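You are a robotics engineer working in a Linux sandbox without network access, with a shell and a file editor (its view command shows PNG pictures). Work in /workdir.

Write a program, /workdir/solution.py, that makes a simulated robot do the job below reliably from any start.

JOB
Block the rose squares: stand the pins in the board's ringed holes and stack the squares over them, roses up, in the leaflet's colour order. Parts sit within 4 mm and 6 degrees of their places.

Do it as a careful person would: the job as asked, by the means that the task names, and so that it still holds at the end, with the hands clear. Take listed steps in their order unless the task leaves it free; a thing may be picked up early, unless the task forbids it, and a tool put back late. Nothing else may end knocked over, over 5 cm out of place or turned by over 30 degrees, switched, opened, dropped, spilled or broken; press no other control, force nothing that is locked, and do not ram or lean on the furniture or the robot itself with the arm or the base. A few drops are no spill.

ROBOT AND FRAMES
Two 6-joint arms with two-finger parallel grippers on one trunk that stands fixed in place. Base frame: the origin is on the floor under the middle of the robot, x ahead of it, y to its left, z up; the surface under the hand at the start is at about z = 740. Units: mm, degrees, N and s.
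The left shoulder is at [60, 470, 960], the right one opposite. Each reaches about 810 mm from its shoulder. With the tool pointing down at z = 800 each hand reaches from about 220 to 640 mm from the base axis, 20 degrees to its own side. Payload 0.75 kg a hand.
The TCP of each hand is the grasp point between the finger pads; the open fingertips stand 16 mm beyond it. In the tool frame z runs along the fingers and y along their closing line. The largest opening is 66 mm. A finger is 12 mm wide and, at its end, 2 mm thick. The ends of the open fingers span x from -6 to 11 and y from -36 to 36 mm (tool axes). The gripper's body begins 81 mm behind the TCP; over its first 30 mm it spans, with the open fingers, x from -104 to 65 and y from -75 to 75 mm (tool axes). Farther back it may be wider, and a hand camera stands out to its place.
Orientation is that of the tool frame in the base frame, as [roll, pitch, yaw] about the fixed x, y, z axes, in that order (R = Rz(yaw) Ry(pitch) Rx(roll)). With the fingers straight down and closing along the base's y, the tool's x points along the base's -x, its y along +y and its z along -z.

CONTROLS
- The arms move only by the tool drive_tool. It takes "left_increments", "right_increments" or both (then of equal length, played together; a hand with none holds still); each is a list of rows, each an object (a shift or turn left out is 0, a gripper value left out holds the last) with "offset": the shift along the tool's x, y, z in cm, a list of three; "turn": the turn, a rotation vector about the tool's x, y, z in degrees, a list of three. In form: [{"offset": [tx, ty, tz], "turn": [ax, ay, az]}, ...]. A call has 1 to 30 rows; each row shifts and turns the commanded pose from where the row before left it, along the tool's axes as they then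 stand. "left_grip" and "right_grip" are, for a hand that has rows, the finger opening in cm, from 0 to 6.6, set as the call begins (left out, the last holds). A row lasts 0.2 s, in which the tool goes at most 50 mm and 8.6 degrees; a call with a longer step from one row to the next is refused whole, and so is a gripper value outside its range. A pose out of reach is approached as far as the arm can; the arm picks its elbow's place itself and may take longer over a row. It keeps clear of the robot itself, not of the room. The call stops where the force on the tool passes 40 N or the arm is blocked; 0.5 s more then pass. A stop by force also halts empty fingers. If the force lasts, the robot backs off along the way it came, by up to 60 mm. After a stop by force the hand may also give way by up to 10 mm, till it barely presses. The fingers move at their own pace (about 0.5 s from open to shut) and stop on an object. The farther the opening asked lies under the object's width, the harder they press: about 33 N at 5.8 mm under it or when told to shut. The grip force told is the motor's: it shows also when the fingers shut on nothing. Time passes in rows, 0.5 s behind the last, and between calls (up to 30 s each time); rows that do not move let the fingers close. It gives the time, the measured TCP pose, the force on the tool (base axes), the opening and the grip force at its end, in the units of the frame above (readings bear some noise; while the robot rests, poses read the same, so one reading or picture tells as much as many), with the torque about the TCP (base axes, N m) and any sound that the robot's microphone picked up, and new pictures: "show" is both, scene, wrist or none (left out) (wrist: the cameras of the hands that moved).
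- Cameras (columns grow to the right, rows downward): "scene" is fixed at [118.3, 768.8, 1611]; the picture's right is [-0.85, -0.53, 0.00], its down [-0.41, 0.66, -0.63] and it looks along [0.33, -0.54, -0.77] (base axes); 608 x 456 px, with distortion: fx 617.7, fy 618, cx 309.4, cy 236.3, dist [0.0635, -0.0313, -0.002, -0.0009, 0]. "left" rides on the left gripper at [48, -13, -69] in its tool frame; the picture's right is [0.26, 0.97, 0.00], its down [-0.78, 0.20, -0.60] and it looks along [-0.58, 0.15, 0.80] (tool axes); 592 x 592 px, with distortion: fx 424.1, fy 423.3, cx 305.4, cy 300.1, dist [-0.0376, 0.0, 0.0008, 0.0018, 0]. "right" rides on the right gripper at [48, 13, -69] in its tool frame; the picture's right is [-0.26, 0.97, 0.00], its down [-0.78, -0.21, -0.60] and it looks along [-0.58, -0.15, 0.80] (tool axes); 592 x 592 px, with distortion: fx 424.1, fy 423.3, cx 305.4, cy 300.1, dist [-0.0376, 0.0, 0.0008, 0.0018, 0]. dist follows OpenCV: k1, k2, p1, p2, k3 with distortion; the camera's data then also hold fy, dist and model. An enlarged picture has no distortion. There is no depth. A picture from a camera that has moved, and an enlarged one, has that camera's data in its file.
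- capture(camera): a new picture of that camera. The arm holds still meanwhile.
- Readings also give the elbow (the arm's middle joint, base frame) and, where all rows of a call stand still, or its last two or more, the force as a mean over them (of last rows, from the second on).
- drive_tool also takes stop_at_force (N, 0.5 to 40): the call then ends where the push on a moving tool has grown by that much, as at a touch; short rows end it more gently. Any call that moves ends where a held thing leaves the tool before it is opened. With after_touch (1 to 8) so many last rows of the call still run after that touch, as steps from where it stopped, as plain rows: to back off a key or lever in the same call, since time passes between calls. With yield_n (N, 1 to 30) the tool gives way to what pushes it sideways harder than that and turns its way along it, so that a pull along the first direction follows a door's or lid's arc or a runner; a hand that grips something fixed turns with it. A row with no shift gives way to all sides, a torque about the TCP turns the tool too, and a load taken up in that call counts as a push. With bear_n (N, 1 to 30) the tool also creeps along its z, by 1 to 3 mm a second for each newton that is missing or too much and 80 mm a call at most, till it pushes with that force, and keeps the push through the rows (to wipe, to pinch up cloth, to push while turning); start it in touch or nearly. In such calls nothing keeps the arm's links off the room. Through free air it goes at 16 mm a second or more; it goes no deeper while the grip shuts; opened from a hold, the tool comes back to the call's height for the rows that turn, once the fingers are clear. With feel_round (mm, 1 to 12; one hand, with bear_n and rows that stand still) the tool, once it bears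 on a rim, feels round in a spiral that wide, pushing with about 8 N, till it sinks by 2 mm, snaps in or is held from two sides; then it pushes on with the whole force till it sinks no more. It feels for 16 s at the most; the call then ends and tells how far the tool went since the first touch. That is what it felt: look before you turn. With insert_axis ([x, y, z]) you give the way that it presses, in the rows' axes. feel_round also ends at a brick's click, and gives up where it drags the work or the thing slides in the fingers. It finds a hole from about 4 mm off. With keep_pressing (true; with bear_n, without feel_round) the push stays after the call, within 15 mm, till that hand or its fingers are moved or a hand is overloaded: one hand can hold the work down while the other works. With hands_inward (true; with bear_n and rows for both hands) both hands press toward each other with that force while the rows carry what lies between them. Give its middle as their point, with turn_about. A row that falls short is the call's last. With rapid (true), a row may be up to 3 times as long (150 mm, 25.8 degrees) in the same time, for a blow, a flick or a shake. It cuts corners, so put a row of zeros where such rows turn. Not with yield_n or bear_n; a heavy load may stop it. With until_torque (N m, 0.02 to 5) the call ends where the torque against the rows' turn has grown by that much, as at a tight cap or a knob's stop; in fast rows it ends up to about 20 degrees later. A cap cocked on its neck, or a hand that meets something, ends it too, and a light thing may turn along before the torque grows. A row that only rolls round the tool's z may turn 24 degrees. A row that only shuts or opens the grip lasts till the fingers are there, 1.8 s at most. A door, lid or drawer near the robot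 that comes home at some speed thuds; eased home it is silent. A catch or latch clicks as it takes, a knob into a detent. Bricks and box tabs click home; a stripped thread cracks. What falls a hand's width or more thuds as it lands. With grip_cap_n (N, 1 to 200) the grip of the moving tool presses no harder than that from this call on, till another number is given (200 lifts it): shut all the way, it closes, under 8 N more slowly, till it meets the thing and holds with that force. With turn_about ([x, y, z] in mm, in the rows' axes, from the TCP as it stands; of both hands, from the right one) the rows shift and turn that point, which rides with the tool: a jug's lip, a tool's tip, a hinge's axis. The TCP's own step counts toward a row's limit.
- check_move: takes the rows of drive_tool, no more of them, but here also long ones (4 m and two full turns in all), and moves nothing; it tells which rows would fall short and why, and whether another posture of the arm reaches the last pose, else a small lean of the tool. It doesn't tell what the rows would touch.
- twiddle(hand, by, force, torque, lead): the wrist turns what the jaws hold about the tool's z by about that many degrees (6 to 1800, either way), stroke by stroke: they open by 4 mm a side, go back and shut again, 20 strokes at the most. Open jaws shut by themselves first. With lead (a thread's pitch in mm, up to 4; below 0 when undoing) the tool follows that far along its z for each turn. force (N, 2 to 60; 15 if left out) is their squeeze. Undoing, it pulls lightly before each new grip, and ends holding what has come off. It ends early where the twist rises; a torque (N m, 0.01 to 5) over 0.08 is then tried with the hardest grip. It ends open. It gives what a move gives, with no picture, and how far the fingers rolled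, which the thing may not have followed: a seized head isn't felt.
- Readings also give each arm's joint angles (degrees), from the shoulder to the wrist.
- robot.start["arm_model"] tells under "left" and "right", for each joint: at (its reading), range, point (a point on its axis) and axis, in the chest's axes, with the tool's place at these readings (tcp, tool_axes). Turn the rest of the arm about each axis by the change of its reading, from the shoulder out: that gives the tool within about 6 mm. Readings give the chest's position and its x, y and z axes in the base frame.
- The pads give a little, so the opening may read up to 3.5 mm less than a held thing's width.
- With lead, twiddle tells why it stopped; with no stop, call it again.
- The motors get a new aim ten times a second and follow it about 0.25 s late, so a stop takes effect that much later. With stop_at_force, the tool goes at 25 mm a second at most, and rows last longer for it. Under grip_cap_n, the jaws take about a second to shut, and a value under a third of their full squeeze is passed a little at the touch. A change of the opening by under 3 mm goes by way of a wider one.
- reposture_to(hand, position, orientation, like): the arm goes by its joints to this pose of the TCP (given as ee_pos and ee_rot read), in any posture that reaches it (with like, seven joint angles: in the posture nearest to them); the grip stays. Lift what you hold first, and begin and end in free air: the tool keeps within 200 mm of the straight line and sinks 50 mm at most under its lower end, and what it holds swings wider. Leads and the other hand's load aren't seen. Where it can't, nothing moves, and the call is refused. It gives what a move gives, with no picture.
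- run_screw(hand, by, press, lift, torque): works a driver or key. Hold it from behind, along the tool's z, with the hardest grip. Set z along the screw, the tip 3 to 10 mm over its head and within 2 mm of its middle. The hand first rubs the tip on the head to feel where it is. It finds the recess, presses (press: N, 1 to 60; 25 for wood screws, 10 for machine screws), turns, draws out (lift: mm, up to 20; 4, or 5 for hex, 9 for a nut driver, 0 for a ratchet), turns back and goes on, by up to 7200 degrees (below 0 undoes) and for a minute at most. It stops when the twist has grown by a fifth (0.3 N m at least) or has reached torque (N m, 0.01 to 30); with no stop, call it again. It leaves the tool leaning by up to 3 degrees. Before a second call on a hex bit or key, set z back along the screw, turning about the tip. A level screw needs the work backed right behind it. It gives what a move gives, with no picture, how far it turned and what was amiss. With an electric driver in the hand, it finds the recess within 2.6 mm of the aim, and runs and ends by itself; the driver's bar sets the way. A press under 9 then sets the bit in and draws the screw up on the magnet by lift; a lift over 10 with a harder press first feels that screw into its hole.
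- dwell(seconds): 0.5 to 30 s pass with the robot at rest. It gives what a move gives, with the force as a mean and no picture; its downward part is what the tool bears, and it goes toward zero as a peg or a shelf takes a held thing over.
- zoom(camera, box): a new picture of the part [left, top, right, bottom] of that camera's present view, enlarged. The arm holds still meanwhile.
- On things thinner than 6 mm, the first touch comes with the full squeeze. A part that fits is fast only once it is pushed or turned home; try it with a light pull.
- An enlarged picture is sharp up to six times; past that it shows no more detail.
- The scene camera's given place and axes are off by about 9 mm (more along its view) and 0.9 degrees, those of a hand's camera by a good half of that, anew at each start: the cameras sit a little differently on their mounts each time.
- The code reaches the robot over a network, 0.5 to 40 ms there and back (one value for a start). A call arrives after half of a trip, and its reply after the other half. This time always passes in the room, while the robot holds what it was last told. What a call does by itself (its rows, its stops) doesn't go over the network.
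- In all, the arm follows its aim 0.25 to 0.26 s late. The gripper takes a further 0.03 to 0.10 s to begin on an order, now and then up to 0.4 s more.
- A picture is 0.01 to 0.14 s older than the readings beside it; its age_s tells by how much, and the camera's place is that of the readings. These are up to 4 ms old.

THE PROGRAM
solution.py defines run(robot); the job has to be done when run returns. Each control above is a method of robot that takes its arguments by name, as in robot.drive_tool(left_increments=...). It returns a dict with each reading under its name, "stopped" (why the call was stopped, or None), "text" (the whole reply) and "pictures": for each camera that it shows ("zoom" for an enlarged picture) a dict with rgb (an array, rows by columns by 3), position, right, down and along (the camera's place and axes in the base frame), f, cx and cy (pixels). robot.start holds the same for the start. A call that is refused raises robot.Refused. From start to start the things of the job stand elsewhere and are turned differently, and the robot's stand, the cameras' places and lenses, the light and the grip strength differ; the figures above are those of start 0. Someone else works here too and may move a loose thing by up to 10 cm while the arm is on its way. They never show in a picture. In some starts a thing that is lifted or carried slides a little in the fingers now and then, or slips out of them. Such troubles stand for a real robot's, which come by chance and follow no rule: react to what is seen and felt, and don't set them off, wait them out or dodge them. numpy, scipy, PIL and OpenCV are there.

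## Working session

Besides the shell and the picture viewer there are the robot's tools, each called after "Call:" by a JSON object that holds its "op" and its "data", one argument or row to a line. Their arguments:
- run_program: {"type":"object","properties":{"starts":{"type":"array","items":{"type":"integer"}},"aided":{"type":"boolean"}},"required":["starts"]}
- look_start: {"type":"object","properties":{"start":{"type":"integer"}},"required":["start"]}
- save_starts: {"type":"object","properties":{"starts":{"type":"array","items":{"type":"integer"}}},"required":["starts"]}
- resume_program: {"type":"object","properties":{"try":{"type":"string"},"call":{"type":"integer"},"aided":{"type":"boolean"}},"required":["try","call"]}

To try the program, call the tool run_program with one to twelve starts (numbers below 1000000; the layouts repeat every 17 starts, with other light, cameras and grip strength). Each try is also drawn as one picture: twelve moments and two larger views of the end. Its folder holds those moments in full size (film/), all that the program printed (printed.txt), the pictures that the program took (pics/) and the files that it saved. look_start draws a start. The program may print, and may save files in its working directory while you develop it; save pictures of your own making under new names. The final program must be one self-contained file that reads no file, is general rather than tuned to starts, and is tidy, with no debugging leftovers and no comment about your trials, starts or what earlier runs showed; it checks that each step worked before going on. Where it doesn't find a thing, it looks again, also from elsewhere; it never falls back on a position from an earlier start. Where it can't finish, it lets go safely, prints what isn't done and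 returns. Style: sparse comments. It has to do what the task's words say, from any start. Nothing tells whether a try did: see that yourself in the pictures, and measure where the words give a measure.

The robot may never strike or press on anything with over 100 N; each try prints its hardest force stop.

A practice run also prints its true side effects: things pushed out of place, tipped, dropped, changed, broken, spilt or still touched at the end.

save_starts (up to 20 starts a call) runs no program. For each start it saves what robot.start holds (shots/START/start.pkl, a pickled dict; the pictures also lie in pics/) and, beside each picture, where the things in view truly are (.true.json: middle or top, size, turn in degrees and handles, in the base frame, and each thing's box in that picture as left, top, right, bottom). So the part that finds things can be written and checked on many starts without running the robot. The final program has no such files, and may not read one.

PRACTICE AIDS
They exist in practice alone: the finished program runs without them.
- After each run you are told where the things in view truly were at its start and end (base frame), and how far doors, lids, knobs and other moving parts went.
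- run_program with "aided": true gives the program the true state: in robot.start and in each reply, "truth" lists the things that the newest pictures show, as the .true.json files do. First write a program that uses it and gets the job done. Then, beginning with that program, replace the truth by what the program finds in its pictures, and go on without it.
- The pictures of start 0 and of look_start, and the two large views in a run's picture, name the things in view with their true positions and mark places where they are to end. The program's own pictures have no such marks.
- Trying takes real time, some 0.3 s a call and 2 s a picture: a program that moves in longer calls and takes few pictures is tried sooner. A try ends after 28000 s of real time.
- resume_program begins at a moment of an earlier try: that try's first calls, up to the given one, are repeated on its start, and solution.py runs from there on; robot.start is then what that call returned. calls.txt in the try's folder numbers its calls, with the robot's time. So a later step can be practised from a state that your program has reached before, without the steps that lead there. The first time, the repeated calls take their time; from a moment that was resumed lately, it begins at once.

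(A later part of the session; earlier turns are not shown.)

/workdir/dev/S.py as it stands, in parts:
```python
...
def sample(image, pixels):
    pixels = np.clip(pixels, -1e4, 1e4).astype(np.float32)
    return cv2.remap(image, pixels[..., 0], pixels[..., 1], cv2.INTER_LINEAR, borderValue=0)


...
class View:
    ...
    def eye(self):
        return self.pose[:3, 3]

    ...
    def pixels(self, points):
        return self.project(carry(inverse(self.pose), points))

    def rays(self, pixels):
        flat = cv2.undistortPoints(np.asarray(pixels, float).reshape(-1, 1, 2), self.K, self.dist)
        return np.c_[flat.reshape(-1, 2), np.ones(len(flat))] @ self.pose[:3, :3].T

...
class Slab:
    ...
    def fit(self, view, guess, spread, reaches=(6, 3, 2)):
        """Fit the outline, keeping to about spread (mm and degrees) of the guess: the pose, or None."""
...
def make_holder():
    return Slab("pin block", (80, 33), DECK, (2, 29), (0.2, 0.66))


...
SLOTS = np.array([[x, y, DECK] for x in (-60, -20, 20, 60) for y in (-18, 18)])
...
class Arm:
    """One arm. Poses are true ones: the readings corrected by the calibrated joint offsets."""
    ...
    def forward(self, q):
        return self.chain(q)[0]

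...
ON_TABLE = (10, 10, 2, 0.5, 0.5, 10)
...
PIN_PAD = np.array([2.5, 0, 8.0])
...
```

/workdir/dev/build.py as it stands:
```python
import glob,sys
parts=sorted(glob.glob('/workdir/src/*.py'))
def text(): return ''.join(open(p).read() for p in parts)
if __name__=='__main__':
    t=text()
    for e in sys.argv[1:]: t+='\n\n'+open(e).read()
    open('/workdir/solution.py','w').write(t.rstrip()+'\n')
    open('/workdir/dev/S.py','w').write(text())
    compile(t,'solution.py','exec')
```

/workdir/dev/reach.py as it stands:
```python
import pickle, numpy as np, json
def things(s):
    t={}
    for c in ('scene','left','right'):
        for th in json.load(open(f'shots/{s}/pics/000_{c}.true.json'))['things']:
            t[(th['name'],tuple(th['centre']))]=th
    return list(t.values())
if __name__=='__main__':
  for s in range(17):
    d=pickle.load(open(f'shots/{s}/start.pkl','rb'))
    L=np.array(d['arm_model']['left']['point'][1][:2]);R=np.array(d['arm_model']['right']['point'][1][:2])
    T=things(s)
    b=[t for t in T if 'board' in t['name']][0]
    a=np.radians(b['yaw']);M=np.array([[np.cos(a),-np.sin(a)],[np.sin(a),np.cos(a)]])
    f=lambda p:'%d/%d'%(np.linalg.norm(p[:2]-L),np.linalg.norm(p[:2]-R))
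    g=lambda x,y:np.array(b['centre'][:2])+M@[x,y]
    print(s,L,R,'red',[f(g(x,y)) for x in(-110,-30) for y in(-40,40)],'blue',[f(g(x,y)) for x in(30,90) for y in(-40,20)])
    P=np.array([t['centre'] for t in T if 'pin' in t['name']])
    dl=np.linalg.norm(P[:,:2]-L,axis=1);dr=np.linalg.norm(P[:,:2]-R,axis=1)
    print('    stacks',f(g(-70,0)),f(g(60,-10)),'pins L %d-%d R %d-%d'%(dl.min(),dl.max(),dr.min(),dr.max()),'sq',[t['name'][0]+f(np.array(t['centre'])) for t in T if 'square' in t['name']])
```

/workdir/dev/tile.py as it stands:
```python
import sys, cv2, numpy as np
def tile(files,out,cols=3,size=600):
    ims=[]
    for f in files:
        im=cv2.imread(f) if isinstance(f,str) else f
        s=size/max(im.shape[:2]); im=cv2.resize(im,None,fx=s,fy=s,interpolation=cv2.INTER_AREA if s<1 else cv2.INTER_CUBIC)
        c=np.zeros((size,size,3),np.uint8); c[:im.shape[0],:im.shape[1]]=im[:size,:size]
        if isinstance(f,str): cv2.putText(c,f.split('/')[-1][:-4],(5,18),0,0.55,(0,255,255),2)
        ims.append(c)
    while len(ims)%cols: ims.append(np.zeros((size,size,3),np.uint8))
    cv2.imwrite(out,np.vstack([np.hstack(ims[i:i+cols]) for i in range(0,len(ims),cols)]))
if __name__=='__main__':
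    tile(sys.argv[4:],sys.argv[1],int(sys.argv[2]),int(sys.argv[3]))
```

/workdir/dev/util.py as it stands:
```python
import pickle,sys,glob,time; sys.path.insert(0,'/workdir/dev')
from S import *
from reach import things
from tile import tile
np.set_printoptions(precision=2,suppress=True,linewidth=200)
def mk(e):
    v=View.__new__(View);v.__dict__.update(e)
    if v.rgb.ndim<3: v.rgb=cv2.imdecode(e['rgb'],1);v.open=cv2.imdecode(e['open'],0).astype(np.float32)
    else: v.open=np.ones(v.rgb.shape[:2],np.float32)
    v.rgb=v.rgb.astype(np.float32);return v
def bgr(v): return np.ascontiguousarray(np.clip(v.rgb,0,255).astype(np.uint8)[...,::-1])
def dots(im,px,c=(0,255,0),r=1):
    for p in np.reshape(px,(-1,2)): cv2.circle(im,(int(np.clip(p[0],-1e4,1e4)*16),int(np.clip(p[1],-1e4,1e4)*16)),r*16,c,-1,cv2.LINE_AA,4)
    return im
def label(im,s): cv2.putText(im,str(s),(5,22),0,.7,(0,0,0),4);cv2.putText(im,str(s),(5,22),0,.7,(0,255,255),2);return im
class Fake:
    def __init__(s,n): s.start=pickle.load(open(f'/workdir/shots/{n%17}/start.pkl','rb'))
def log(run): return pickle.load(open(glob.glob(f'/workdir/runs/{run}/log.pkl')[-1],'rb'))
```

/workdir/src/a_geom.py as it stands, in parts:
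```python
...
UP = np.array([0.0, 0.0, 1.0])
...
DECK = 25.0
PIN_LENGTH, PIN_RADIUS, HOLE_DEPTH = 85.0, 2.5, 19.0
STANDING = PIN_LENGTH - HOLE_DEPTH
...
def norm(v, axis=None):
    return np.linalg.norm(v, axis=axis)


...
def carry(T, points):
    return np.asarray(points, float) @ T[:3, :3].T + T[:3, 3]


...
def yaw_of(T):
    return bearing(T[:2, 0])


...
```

View /workdir/dev/t.png

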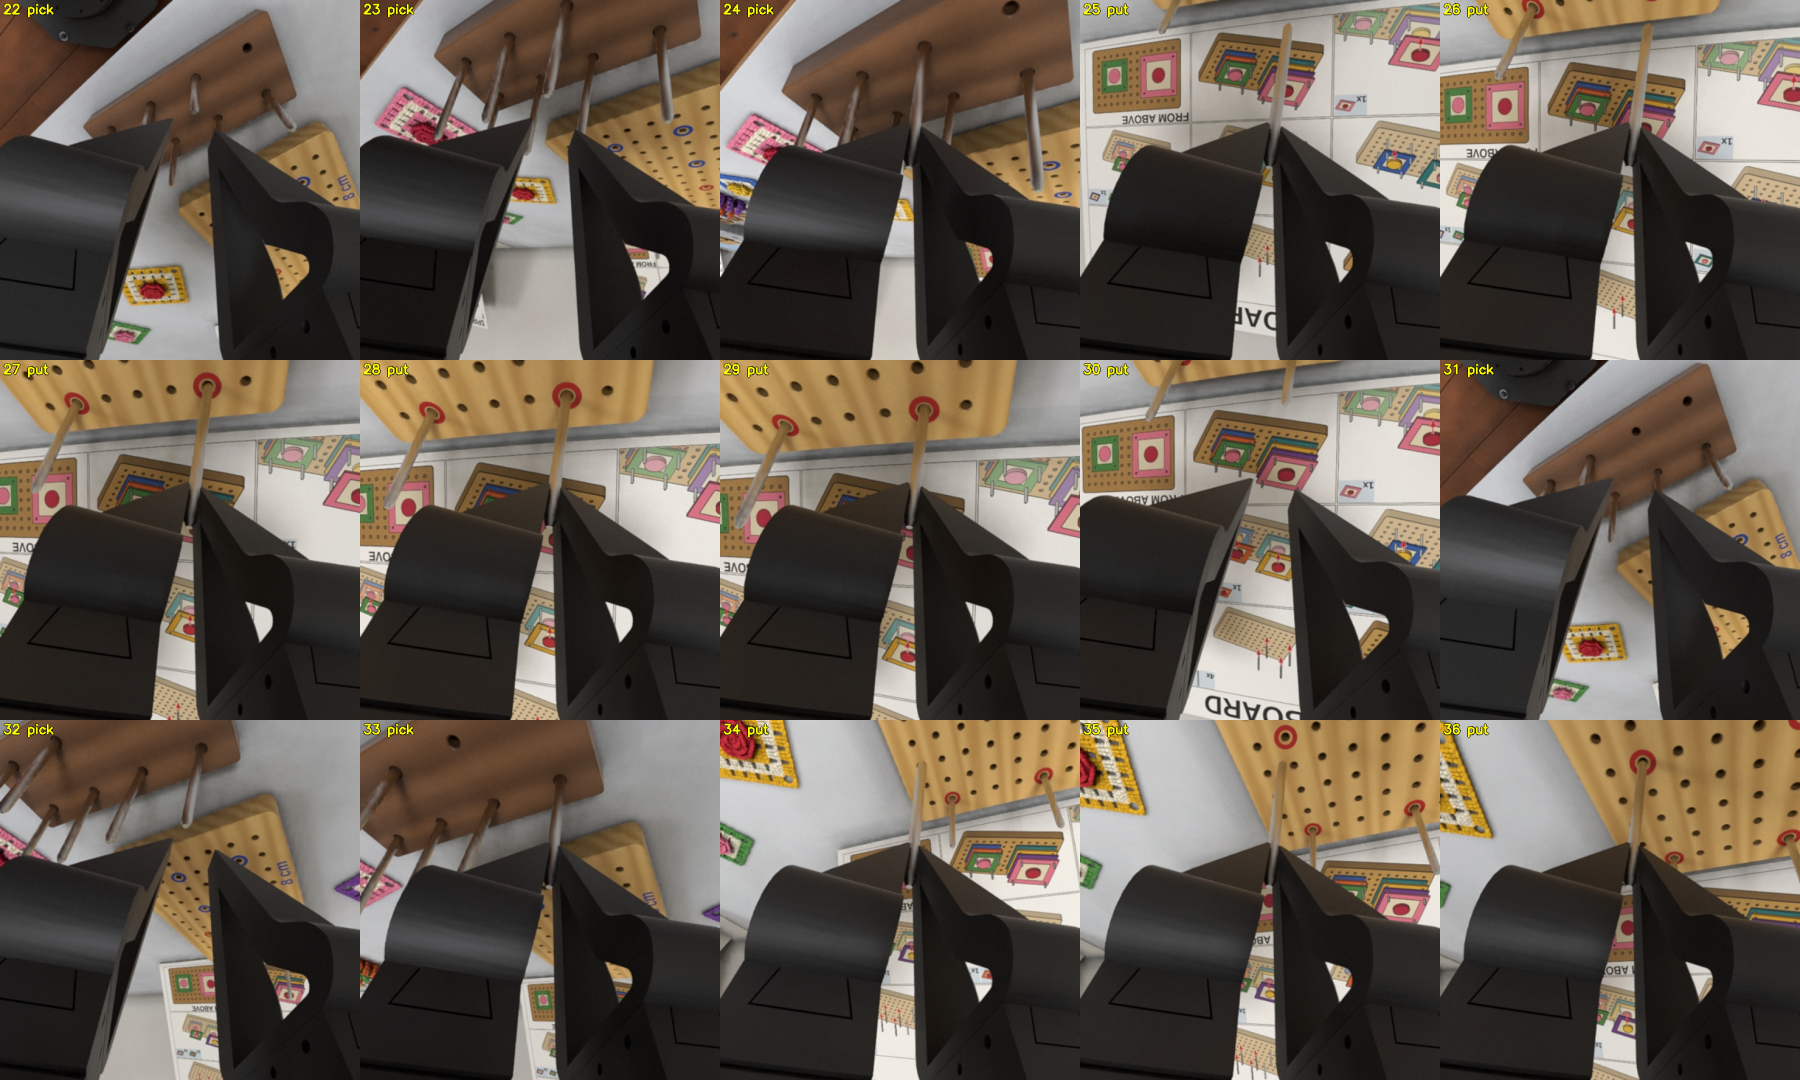

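```bash
cd /workdir && cat > dev/v3.py <<'E'
from util import *
ims=[]
for run,idx in(('012_start0',[15,16,17,18,24,25,26,27,33,34,35,36,37]),('012_start2',[15,16,17,18,34,35,36,52,53,54,61,62,63])):
    L=log(run)
    for i in idx:
        e=L[i];v=mk(e);tip=carry(e['tool'],e['tip']);pad=carry(e['tool'],PIN_PAD);top=tip+85*(pad-tip)/norm(pad-tip)
        px=v.pixels(np.array([tip,top]));x0=int(px[:,0].mean())-32
        im=cv2.resize(bgr(v)[0:300,x0:x0+64],None,fx=2,fy=2,interpolation=cv2.INTER_CUBIC);dots(im,(px-[x0,0]+.5)*2-.5,r=2);ims.append(label(im,i))
cv2.imwrite('dev/t.png',np.vstack([np.hstack(ims[:13]),np.hstack(ims[13:])]))
E
python3 dev/v3.py; cat > dev/m1.py <<'E'
from util import *
for run in sys.argv[1:]:
    M=pickle.load(open(f'runs/{run}/moves.pkl','rb'))
    for m in M[:52]: print('%5.0f'%norm((m['T'][:3,3]-Arm(Fake(0),'left').forward(m['q0'])[:3,3])),'z%.0f'%m['T'][2,3],m['e'].round(1),m['F'],m['k'].get('free',''))
    print(M[-1]['trim'])
E
python3 dev/m1.py 012_start0
```

```text
   46 z882 [ 1.6 -1.6  2.9] [2.8, -3.5, -0.2] 
   28 z857 [ 1.6 -0.7 -0.9] [2.9, -5.0, -2.2] 
    2 z857 [ 0.8 -0.1 -0.4] [3.8, -2.3, -0.7] 
   34 z823 [-0.9 -1.5  0.5] [-0.3, 0.4, -2.7] 
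    2 z823 [-1.  -0.7 -0.6] [-0.1, -3.2, -2.3] 
  100 z923 [ 0.5  1.1 -2.1] [-1.4, -1.2, -3.7] 
  342 z926 [-1.3  1.3  4.4] [-19.6, 12.8, -3.6] 
   46 z885 [-0.5  0.8  1.3] [1.1, -1.2, -0.1] 
   37 z849 [-0.2  0.1  0. ] [-14.6, 9.6, -2.8] 
    1 z848 [ 1.2 -0.5  2.3] [-3.3, 1.8, -0.9] 
    3 z848 [ 0.4  0.1 -0.8] [1.2, -0.8, -1.8] 
    8 z839 [-0.1  0.1 -2.4] [2.4, -1.4, -2.8] False
    8 z829 [-0.1 -0.1 -0.9] [7.9, -5.1, -1.4] False
   70 z899 [0.2 0.7 1.5] [-10.2, 7.2, -2.9] 
   13 z886 [ 0.8 -1.3  1. ] [1.2, -5.5, -1.1] 
   26 z861 [ 0.4  0.5 -0.9] [-1.0, 2.3, -2.4] 
   33 z827 [-1.1  0.3  0.2] [0.2, -1.8, -1.2] 
  100 z928 [-0.7  1.5 -0.5] [1.8, 0.0, -1.1] 
  335 z926 [-1.3  2.5  2.4] [-6.0, 4.6, -1.2] 
   44 z885 [ 1.1  0.4 -0.3] [8.7, -4.4, 1.3] 
   36 z849 [-1.7  1.7 -1.8] [-4.8, 1.8, -1.5] 
    3 z849 [1.3 0.3 0.4] [7.9, -4.3, -0.1] 
    1 z849 [0.3 0.1 0. ] [-5.9, 4.4, -2.7] 
    1 z848 [ 0.6 -0.4  1.3] [-5.1, 3.1, -1.6] 
    1 z848 [ 0.1 -0.3  1.2] [-11.2, 5.9, -2.7] 
    1 z848 [-0.7  0.3 -0.4] [-8.3, 4.7, -3.3] 
    1 z848 [ 2.1 -0.9  1. ] [16.3, -7.8, 0.2] 
    2 z848 [-0.5 -0.  -0.3] [2.6, -1.7, -0.6] 
    9 z839 [ 0.9 -0.3  0.1] [-11.8, 5.7, -2.4] False
   10 z829 [ 0.8 -0.5 -0.5] [1.8, -0.8, -1.7] False
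   70 z899 [ 0.8 -0.2  0.3] [4.2, -2.5, -0.4] 
   60 z886 [ 0.4 -1.2  0.3] [1.8, -3.9, -1.1] 
   25 z861 [ 0.1  0.4 -1.1] [2.3, -0.4, -1.1] 
   33 z827 [-0.5  0.4  0.8] [3.8, -1.7, 0.1] 
  100 z928 [ 0.3  0.3 -0.5] [3.8, -3.0, -0.7] 
  234 z927 [-0.8 -0.9  1.5] [9.7, -7.4, 2.6] 
   43 z885 [-1.3  0.6 -0.6] [-14.4, 10.6, -3.3] 
   36 z849 [ 0.4 -1.  -2.8] [4.2, -3.9, -3.0] 
    3 z849 [-0.  -0.7 -2.5] [5.7, -5.4, -2.5] 
    3 z849 [-1.3  1.  -1.2] [-8.3, 7.2, -3.7] 
    2 z849 [-0.2 -0.5 -0.1] [1.0, -1.4, -1.0] 
    1 z848 [ 0.7 -0.9 -0.9] [2.6, -1.8, -2.5] 
    1 z848 [-1.3  1.7 -1.1] [-4.9, 4.1, -0.9] 
    2 z848 [-0.2  0.1  0.5] [-7.2, 5.3, -3.0] 
   10 z839 [ 2.8 -2.3  7. ] [10.3, -8.3, 3.2] False
[[ 0.   -0.03 -0.05  0.03  0.05 -0.06]
 [-0.06  0.07  0.2  -0.02  0.07 -0.08]]
```

View /workdir/dev/t.png

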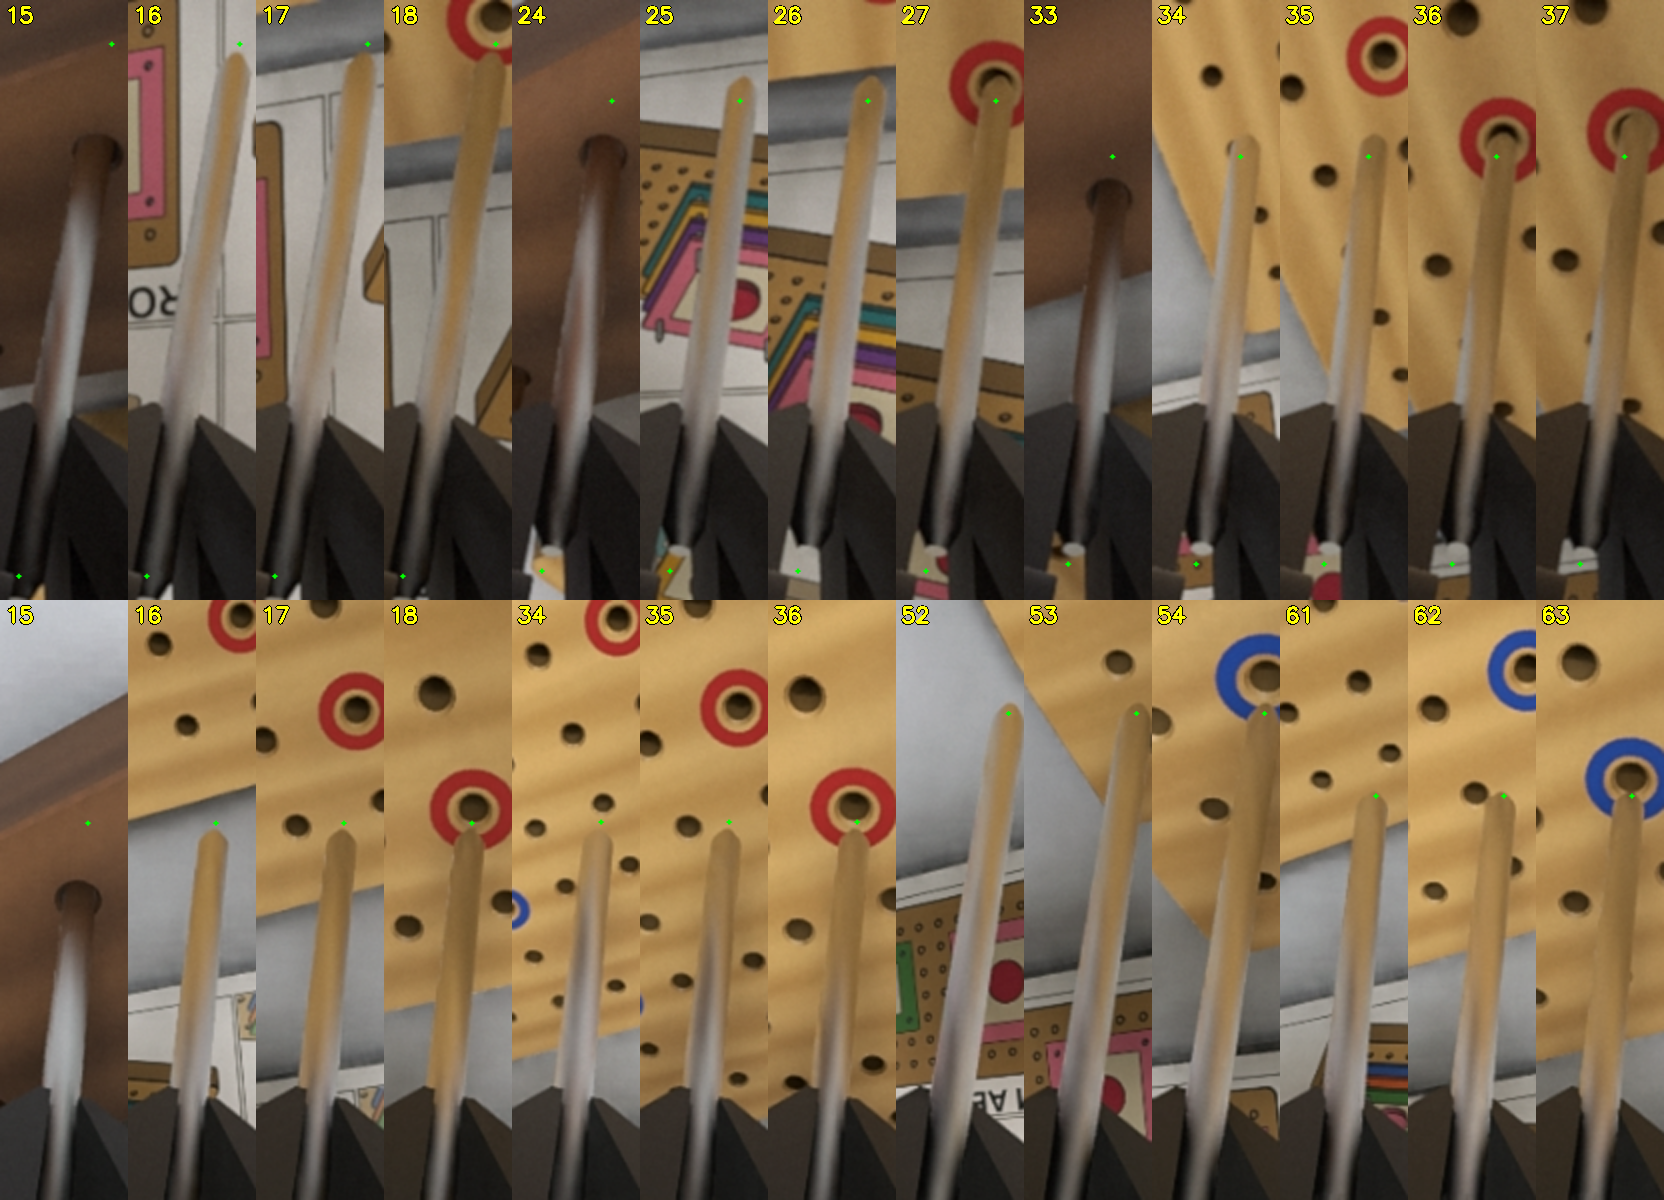

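```bash
cd /workdir && cat > dev/v4.py <<'E'
from util import *
for run,idx in(('012_start0',[13,14,15,22,23,24,31,32,33]),('012_start2',[13,14,15,22,23,24,31,32,33,40,41,42,49,50,51,58,59,60,67,68,69,76,77,78])):
    L=log(run);ims=[];h=make_holder()
    for n,i in enumerate(idx):
        e=L[i];v=mk(e);H=L[idx[n//3*3+1]]['holder']
        T=h.fit(v,H,ON_TABLE,(4,2));tr=[t for t in e['truth'] if t['name']=='pin block']
        print(i,H[:3,3].round(1),'%.1f'%yaw_of(H),None if T is None else (T[:3,3]-H[:3,3]).round(1),h.support[:2],[(t['centre'],t['yaw']) for t in tr], sorted([(int(t['centre'][1]),int(t['centre'][0]),t['tilt']) for t in e['truth'] if t['name']=='blocking pin' and t['centre'][0]<420])[:1])
        im=bgr(v);dots(im,v.pixels(carry(H,SLOTS)),r=2);dots(im,v.pixels(carry(H,SLOTS+[0,0,67])),(0,0,255),r=2);dots(im,v.pixels(carry(H,h.points+[0,0,25])),(255,0,0));ims.append(label(im[:330,60:],i))
    if run[-1]=='0': cv2.imwrite('dev/t.png',np.vstack([np.hstack(ims[k:k+3]) for k in(0,3,6)]))
E
python3 dev/v4.py | sed 's/np.int64//g'
```

```text
13 [311.6 138.5 736.3] 82.0 [ 0.5 -0.1 -0.8] ((94), (104)) [] [(82, 324, 2)]
14 [311.6 138.5 736.3] 82.0 None ((58), (77)) [] [(82, 324, 2)]
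15 [311.6 138.5 736.3] 82.0 [ 1.5 -1.5 -0.2] ((87), (103)) [] [(82, 325, 0)]
22 [313.  139.3 740. ] 83.0 [-0. -0.  0.] ((61), (78)) [] [(85, 325, 0)]
23 [313.  139.3 740. ] 83.0 None ((24), (80)) [] [(85, 325, 0)]
24 [313.  139.3 740. ] 83.0 [-2.9  1.1 -0.1] ((43), (83)) [] [(85, 325, 0)]
31 [311.4 141.6 740. ] 82.9 [-0.  0. -0.] ((60), (80)) [] [(87, 324, 0)]
32 [311.4 141.6 740. ] 82.9 None ((60), (80)) [] [(87, 324, 0)]
33 [311.4 141.6 740. ] 82.9 None ((24), (64)) [] [(87, 324, 0)]
13 [399.  115.5 737.8] 92.4 [ 0.1  0.  -0.3] ((76), (108)) [] [(56, 367, 2)]
14 [399.  115.5 737.8] 92.4 [ 1.5 -1.1 -0.8] ((76), (117)) [] [(56, 367, 2)]
15 [399.  115.5 737.8] 92.4 [ 1.7 -0.8 -0.4] ((91), (99)) [] [(56, 367, 2)]
22 [400.8 117.6 737.5] 92.7 [ 0.1  0.1 -0.6] ((76), (100)) [] [(57, 367, 2)]
23 [400.8 117.6 737.5] 92.7 [ 0.  -4.8 -2.6] ((69), (82)) [] [(57, 367, 2)]
24 [400.8 117.6 737.5] 92.7 [ 1.1 -5.5 -2.5] ((62), (82)) [] [(57, 367, 2)]
31 [399.  119.5 737.5] 94.7 [ 0.2 -0.1 -0.5] ((77), (100)) [] [(60, 367, 2)]
32 [399.  119.5 737.5] 94.7 [-0.3 -0.3 -0.2] ((83), (95)) [] [(60, 367, 2)]
33 [399.  119.5 737.5] 94.7 [ 0.3  0.1 -0.3] ((93), (98)) [] [(60, 368, 0)]
40 [397.8 121.  737.3] 94.7 [ 0.3 -0.  -0.7] ((77), (100)) [] [(62, 366, 2)]
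41 [397.8 121.  737.3] 94.7 [ 0.2 -0.7 -0. ] ((53), (73)) [] [(62, 366, 2)]
42 [397.8 121.  737.3] 94.7 [ 1.4 -0.1  0.2] ((60), (86)) [] [(63, 366, 2)]
49 [397.3 123.7 737.9] 95.6 [ 0.2 -0.  -0.5] ((77), (99)) [] [(65, 366, 2)]
50 [397.3 123.7 737.9] 95.6 None ((48), (54)) [] [(65, 366, 2)]
51 [397.3 123.7 737.9] 95.6 None ((51), (61)) [] [(64, 366, 3)]
58 [396.4 125.2 737.6] 94.9 [ 0.3 -0.1 -0.7] ((77), (99)) [] [(66, 364, 2)]
59 [396.4 125.2 737.6] 94.9 None ((51), (54)) [] [(66, 364, 2)]
60 [396.4 125.2 737.6] 94.9 None ((50), (60)) [] [(66, 400, 4)]
67 [395.7 127.2 737.7] 95.7 [ 0.2 -0.1 -0.7] ((72), (98)) [] [(68, 364, 3)]
68 [395.7 127.2 737.7] 95.7 None ((43), (48)) [] [(68, 364, 3)]
69 [395.7 127.2 737.7] 95.7 [ 0.7  0.1 -1. ] ((46), (52)) [] [(70, 367, 4)]
76 [396.1 129.4 737.5] 96.1 [ 0.2 -0.1 -0.6] ((76), (98)) [] [(74, 405, 4)]
77 [396.1 129.4 737.5] 96.1 [-1.5 -0.4 -0. ] ((45), (46)) [] [(74, 405, 4)]
78 [396.1 129.4 737.5] 96.1 [-0.9  0.8 -0. ] ((46), (47)) [] [(74, 405, 1)]
```

View /workdir/dev/t.png

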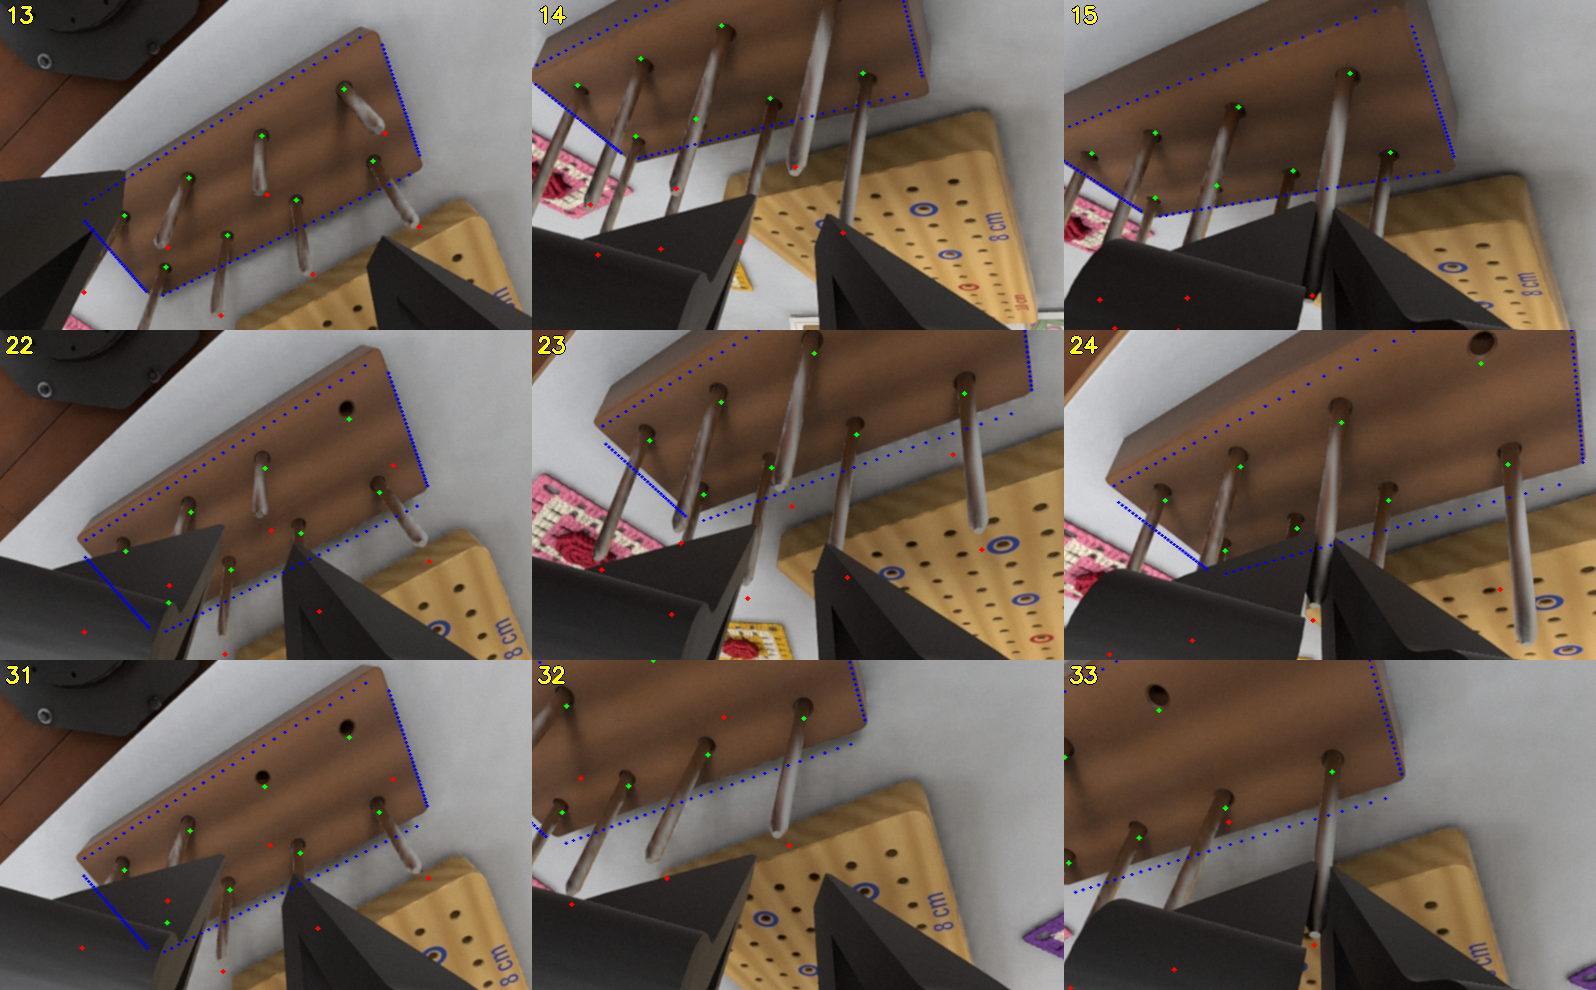

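```bash
cd /workdir && cat > src/d_pinview.py <<'E'
# ---------------------------------------------------------------- pins in pictures

def grain(view):
    """The way the edges run, in doubled angles. Steel mirrors its surroundings, so faint edges count too."""
    smooth = cv2.GaussianBlur(np.log(view.rgb + 25), (0, 0), 1.0)
    slope = cv2.Sobel(smooth, -1, 1, 0) / 8 + 1j * cv2.Sobel(smooth, -1, 0, 1) / 8
    field = (slope ** 2).sum(2) / ((abs(slope) ** 2).sum(2) + 0.02 ** 2)
    return np.dstack([field.real, field.imag]).astype(np.float32)


def pin_end(view, field, end, base, reach):
    """Find the free end of a pin near a point, within reach across and along the picture: score and pixel."""
    axis = (end - base) / norm(end - base)
    angles = np.arange(36) * np.pi / 18
    circle = np.c_[np.cos(angles), np.sin(angles)] @ np.linalg.svd(axis[None])[2][1:]
    rings = np.vstack([end - back * axis + radius * circle for back, radius in PIN_PROFILE])
    hull = cv2.convexHull(view.pixels(rings).astype(np.float32))[:, 0] @ [1, 1j]
    hull = np.r_[hull, hull[0]]
    lengths = np.r_[0, np.cumsum(abs(np.diff(hull)))]
    outline = np.interp(np.linspace(0, lengths[-1], 120), lengths, hull)
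    middle, far = view.pixels(np.array([end, end - PIN_PROFILE[-1][0] * axis])) @ [1, 1j]
    outward, scale = (middle - far) / abs(middle - far), view.K[0, 0] / norm(end - view.eye)
    tangents = np.gradient(outline) / abs(np.gradient(outline))
    back = ((middle - outline) / outward).real
    cap, sides = back < 2.5 * scale, (back >= 2.5 * scale) & (back < abs(middle - far))
    beyond = middle + scale * outward * (np.arange(3, 8)[:, None] + [-2.5j, 2.5j]).ravel()
    points = np.r_[outline[cap], outline[sides], beyond]
    normals = -np.r_[tangents[cap], tangents[sides], np.full(len(beyond), outward)] ** 2
    weights = np.r_[np.full(cap.sum(), 0.5 / cap.sum()), np.full(sides.sum(), 0.5 / max(sides.sum(), 1)), [-0.02] * 10]
    across, along = (np.arange(-r, r + 0.01, 0.15) for r in reach)
    shifts = (scale * outward * (along[:, None] + 1j * across)).ravel()
    places = points + shifts[:, None]
    found = sample(field, np.dstack([places.real, places.imag]))
    scores = (found[..., 0] * normals.real + found[..., 1] * normals.imag) @ weights
    best = middle + shifts[scores.argmax()]
    return scores.max(), np.array([best.real, best.imag])


def at_height(view, pixel, z):
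    ray = view.rays(pixel)[0]
    return view.eye + ray * (z - view.eye[2]) / ray[2]


PIN_PROFILE = [(0, 1.4), (4, PIN_RADIUS), (32, PIN_RADIUS)]


E
sed -i 's/85.0, 2.5, 19.0/85.0, 2.5, 18.3/' src/a_geom.py; python3 dev/build.py; cat > dev/v5.py <<'E'
from util import *
ims=[]
for run in('012_start0','012_start2'):
    L=log(run);P=[i for i in range(1,len(L)) if L[i]['tag']=='put' and L[i-1]['tag']=='pick']
    for i0 in P:
        o='';F=[]
        for i in(i0,i0+1,i0+2):
            e=L[i];v=mk(e);tip=carry(e['tool'],e['tip']);pad=carry(e['tool'],PIN_PAD);f=grain(v);F.append(f)
            t0=time.time();s,px=pin_end(v,f,tip,pad,(3,12));o+=' | %.2f %s'%(s,px.round(1))
            if i<i0+2:
                p0=v.pixels(tip);x0,y0=(p0-[24,24]).astype(int);y0=max(y0,0);im=cv2.resize(bgr(v)[y0:y0+64,x0:x0+48],None,fx=3,fy=3,interpolation=cv2.INTER_CUBIC);ims.append(label(dots(im,(px-[x0,y0]+.5)*3-.5,r=2),'%.2f'%s))
        s,px=pin_end(v,np.mean(F,0),tip,pad,(3,12));print(i0,o,' || %.2f'%s,px.round(1),(at_height(v,px,tip[2])-tip).round(1),'%.2fs'%(time.time()-t0))
        e=L[i0-2];v=mk(e);f=grain(v);tops=carry(e['holder'],SLOTS+[0,0,STANDING]);top=min(tops,key=lambda t:norm((t-carry(e['tool'],PIN_PAD))[:2]))
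        s,px=pin_end(v,f,top,top-60*UP,(7,7));print('      holder %.2f'%s,(at_height(v,px,top[2])-top).round(1))
        x0,y0=(px-[24,40]).astype(int);im=cv2.resize(bgr(v)[y0:y0+64,x0:x0+48],None,fx=3,fy=3,interpolation=cv2.INTER_CUBIC);ims.append(label(dots(im,(px-[x0,y0]+.5)*3-.5,r=2),'%.2f'%s))
ims+=[ims[0]*0]*(-len(ims)%12);cv2.imwrite('dev/t.png',np.vstack([np.hstack(ims[k:k+12]) for k in range(0,len(ims),12)]))
E
python3 dev/v5.py
```

```text
16  | 0.83 [349.8  29.7] | 0.83 [347.7  31.9] | 0.70 [348.6  31.6]  || 0.78 [348.2  31.5] [ 3.1 -1.5  0. ] 0.06s
      holder 0.99 [ 2.9 -2.1  0. ]
25  | 0.93 [342.7  41.2] | 0.85 [342.3  43.6] | 0.71 [342.1  42.4]  || 0.82 [342.5  42.4] [-2.4  1.   0. ] 0.04s
      holder 0.70 [-6.5  1.7  0. ]
34  | 0.67 [332.6  70.2] | 0.79 [333.1  69.8] | 0.76 [334.3  62.8]  || 0.71 [333.   70.2] [-2.1  1.9  0. ] 0.05s
      holder 0.85 [-3.8 -1.1  0. ]
16  | 1.05 [324.4 117.1] | 0.94 [324.8 117.6] | 0.76 [327.2  98.5]  || 0.86 [324.7 118.4] [ 2.6 -1.   0. ] 0.05s
      holder 0.96 [-0.4 -2.8  0. ]
25  | 0.82 [326.8 109.1] | 0.75 [327.3 107.9] | 0.75 [328.8  94.4]  || 0.72 [327.3 108.7] [-0.5  0.4  0. ] 0.04s
      holder 0.66 [-2.6 -4.9  0. ]
34  | 0.68 [327.5  97.9] | 0.90 [324.9 117.8] | 0.68 [325.2 119.1]  || 0.71 [325.3 117.9] [ 2.5 -1.2  0. ] 0.06s
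      holder 0.99 [ 0.4 -1.4  0. ]
43  | 0.78 [324.5 117.1] | 0.74 [324.8 117.5] | 0.65 [326.1  97.5]  || 0.69 [324.8 117.9] [ 2.3 -0.8  0. ] 0.05s
      holder 0.66 [-1.2 -5.6  0. ]
52  | 0.89 [346.9  55.1] | 0.71 [346.9  55.1] | 0.58 [347.2  56.1]  || 0.72 [347.3  55.6] [-0.1  0.5  0. ] 0.06s
      holder 0.87 [-2.4  0.4  0. ]
61  | 0.83 [330.6  97.8] | 0.70 [330.8  99.5] | 0.66 [332.3  81.2]  || 0.66 [330.9  99.1] [ 0.5 -0.4  0. ] 0.05s
      holder 0.85 [-4.3  0.   0. ]
70  | 0.65 [332.1  96.5] | 0.80 [332.1  96.1] | 0.59 [333.9  85. ]  || 0.63 [332.1  96.5] [-0.1  0.6  0. ] 0.05s
      holder 0.70 [-6.4  1.7  0. ]
79  | 0.83 [327.1 110.3] | 0.72 [326.6 111. ] | 0.73 [328.8  94. ]  || 0.67 [327.  111.1] [0.3 0.2 0. ] 0.05s
      holder 0.75 [-0.3  1.2  0. ]
```

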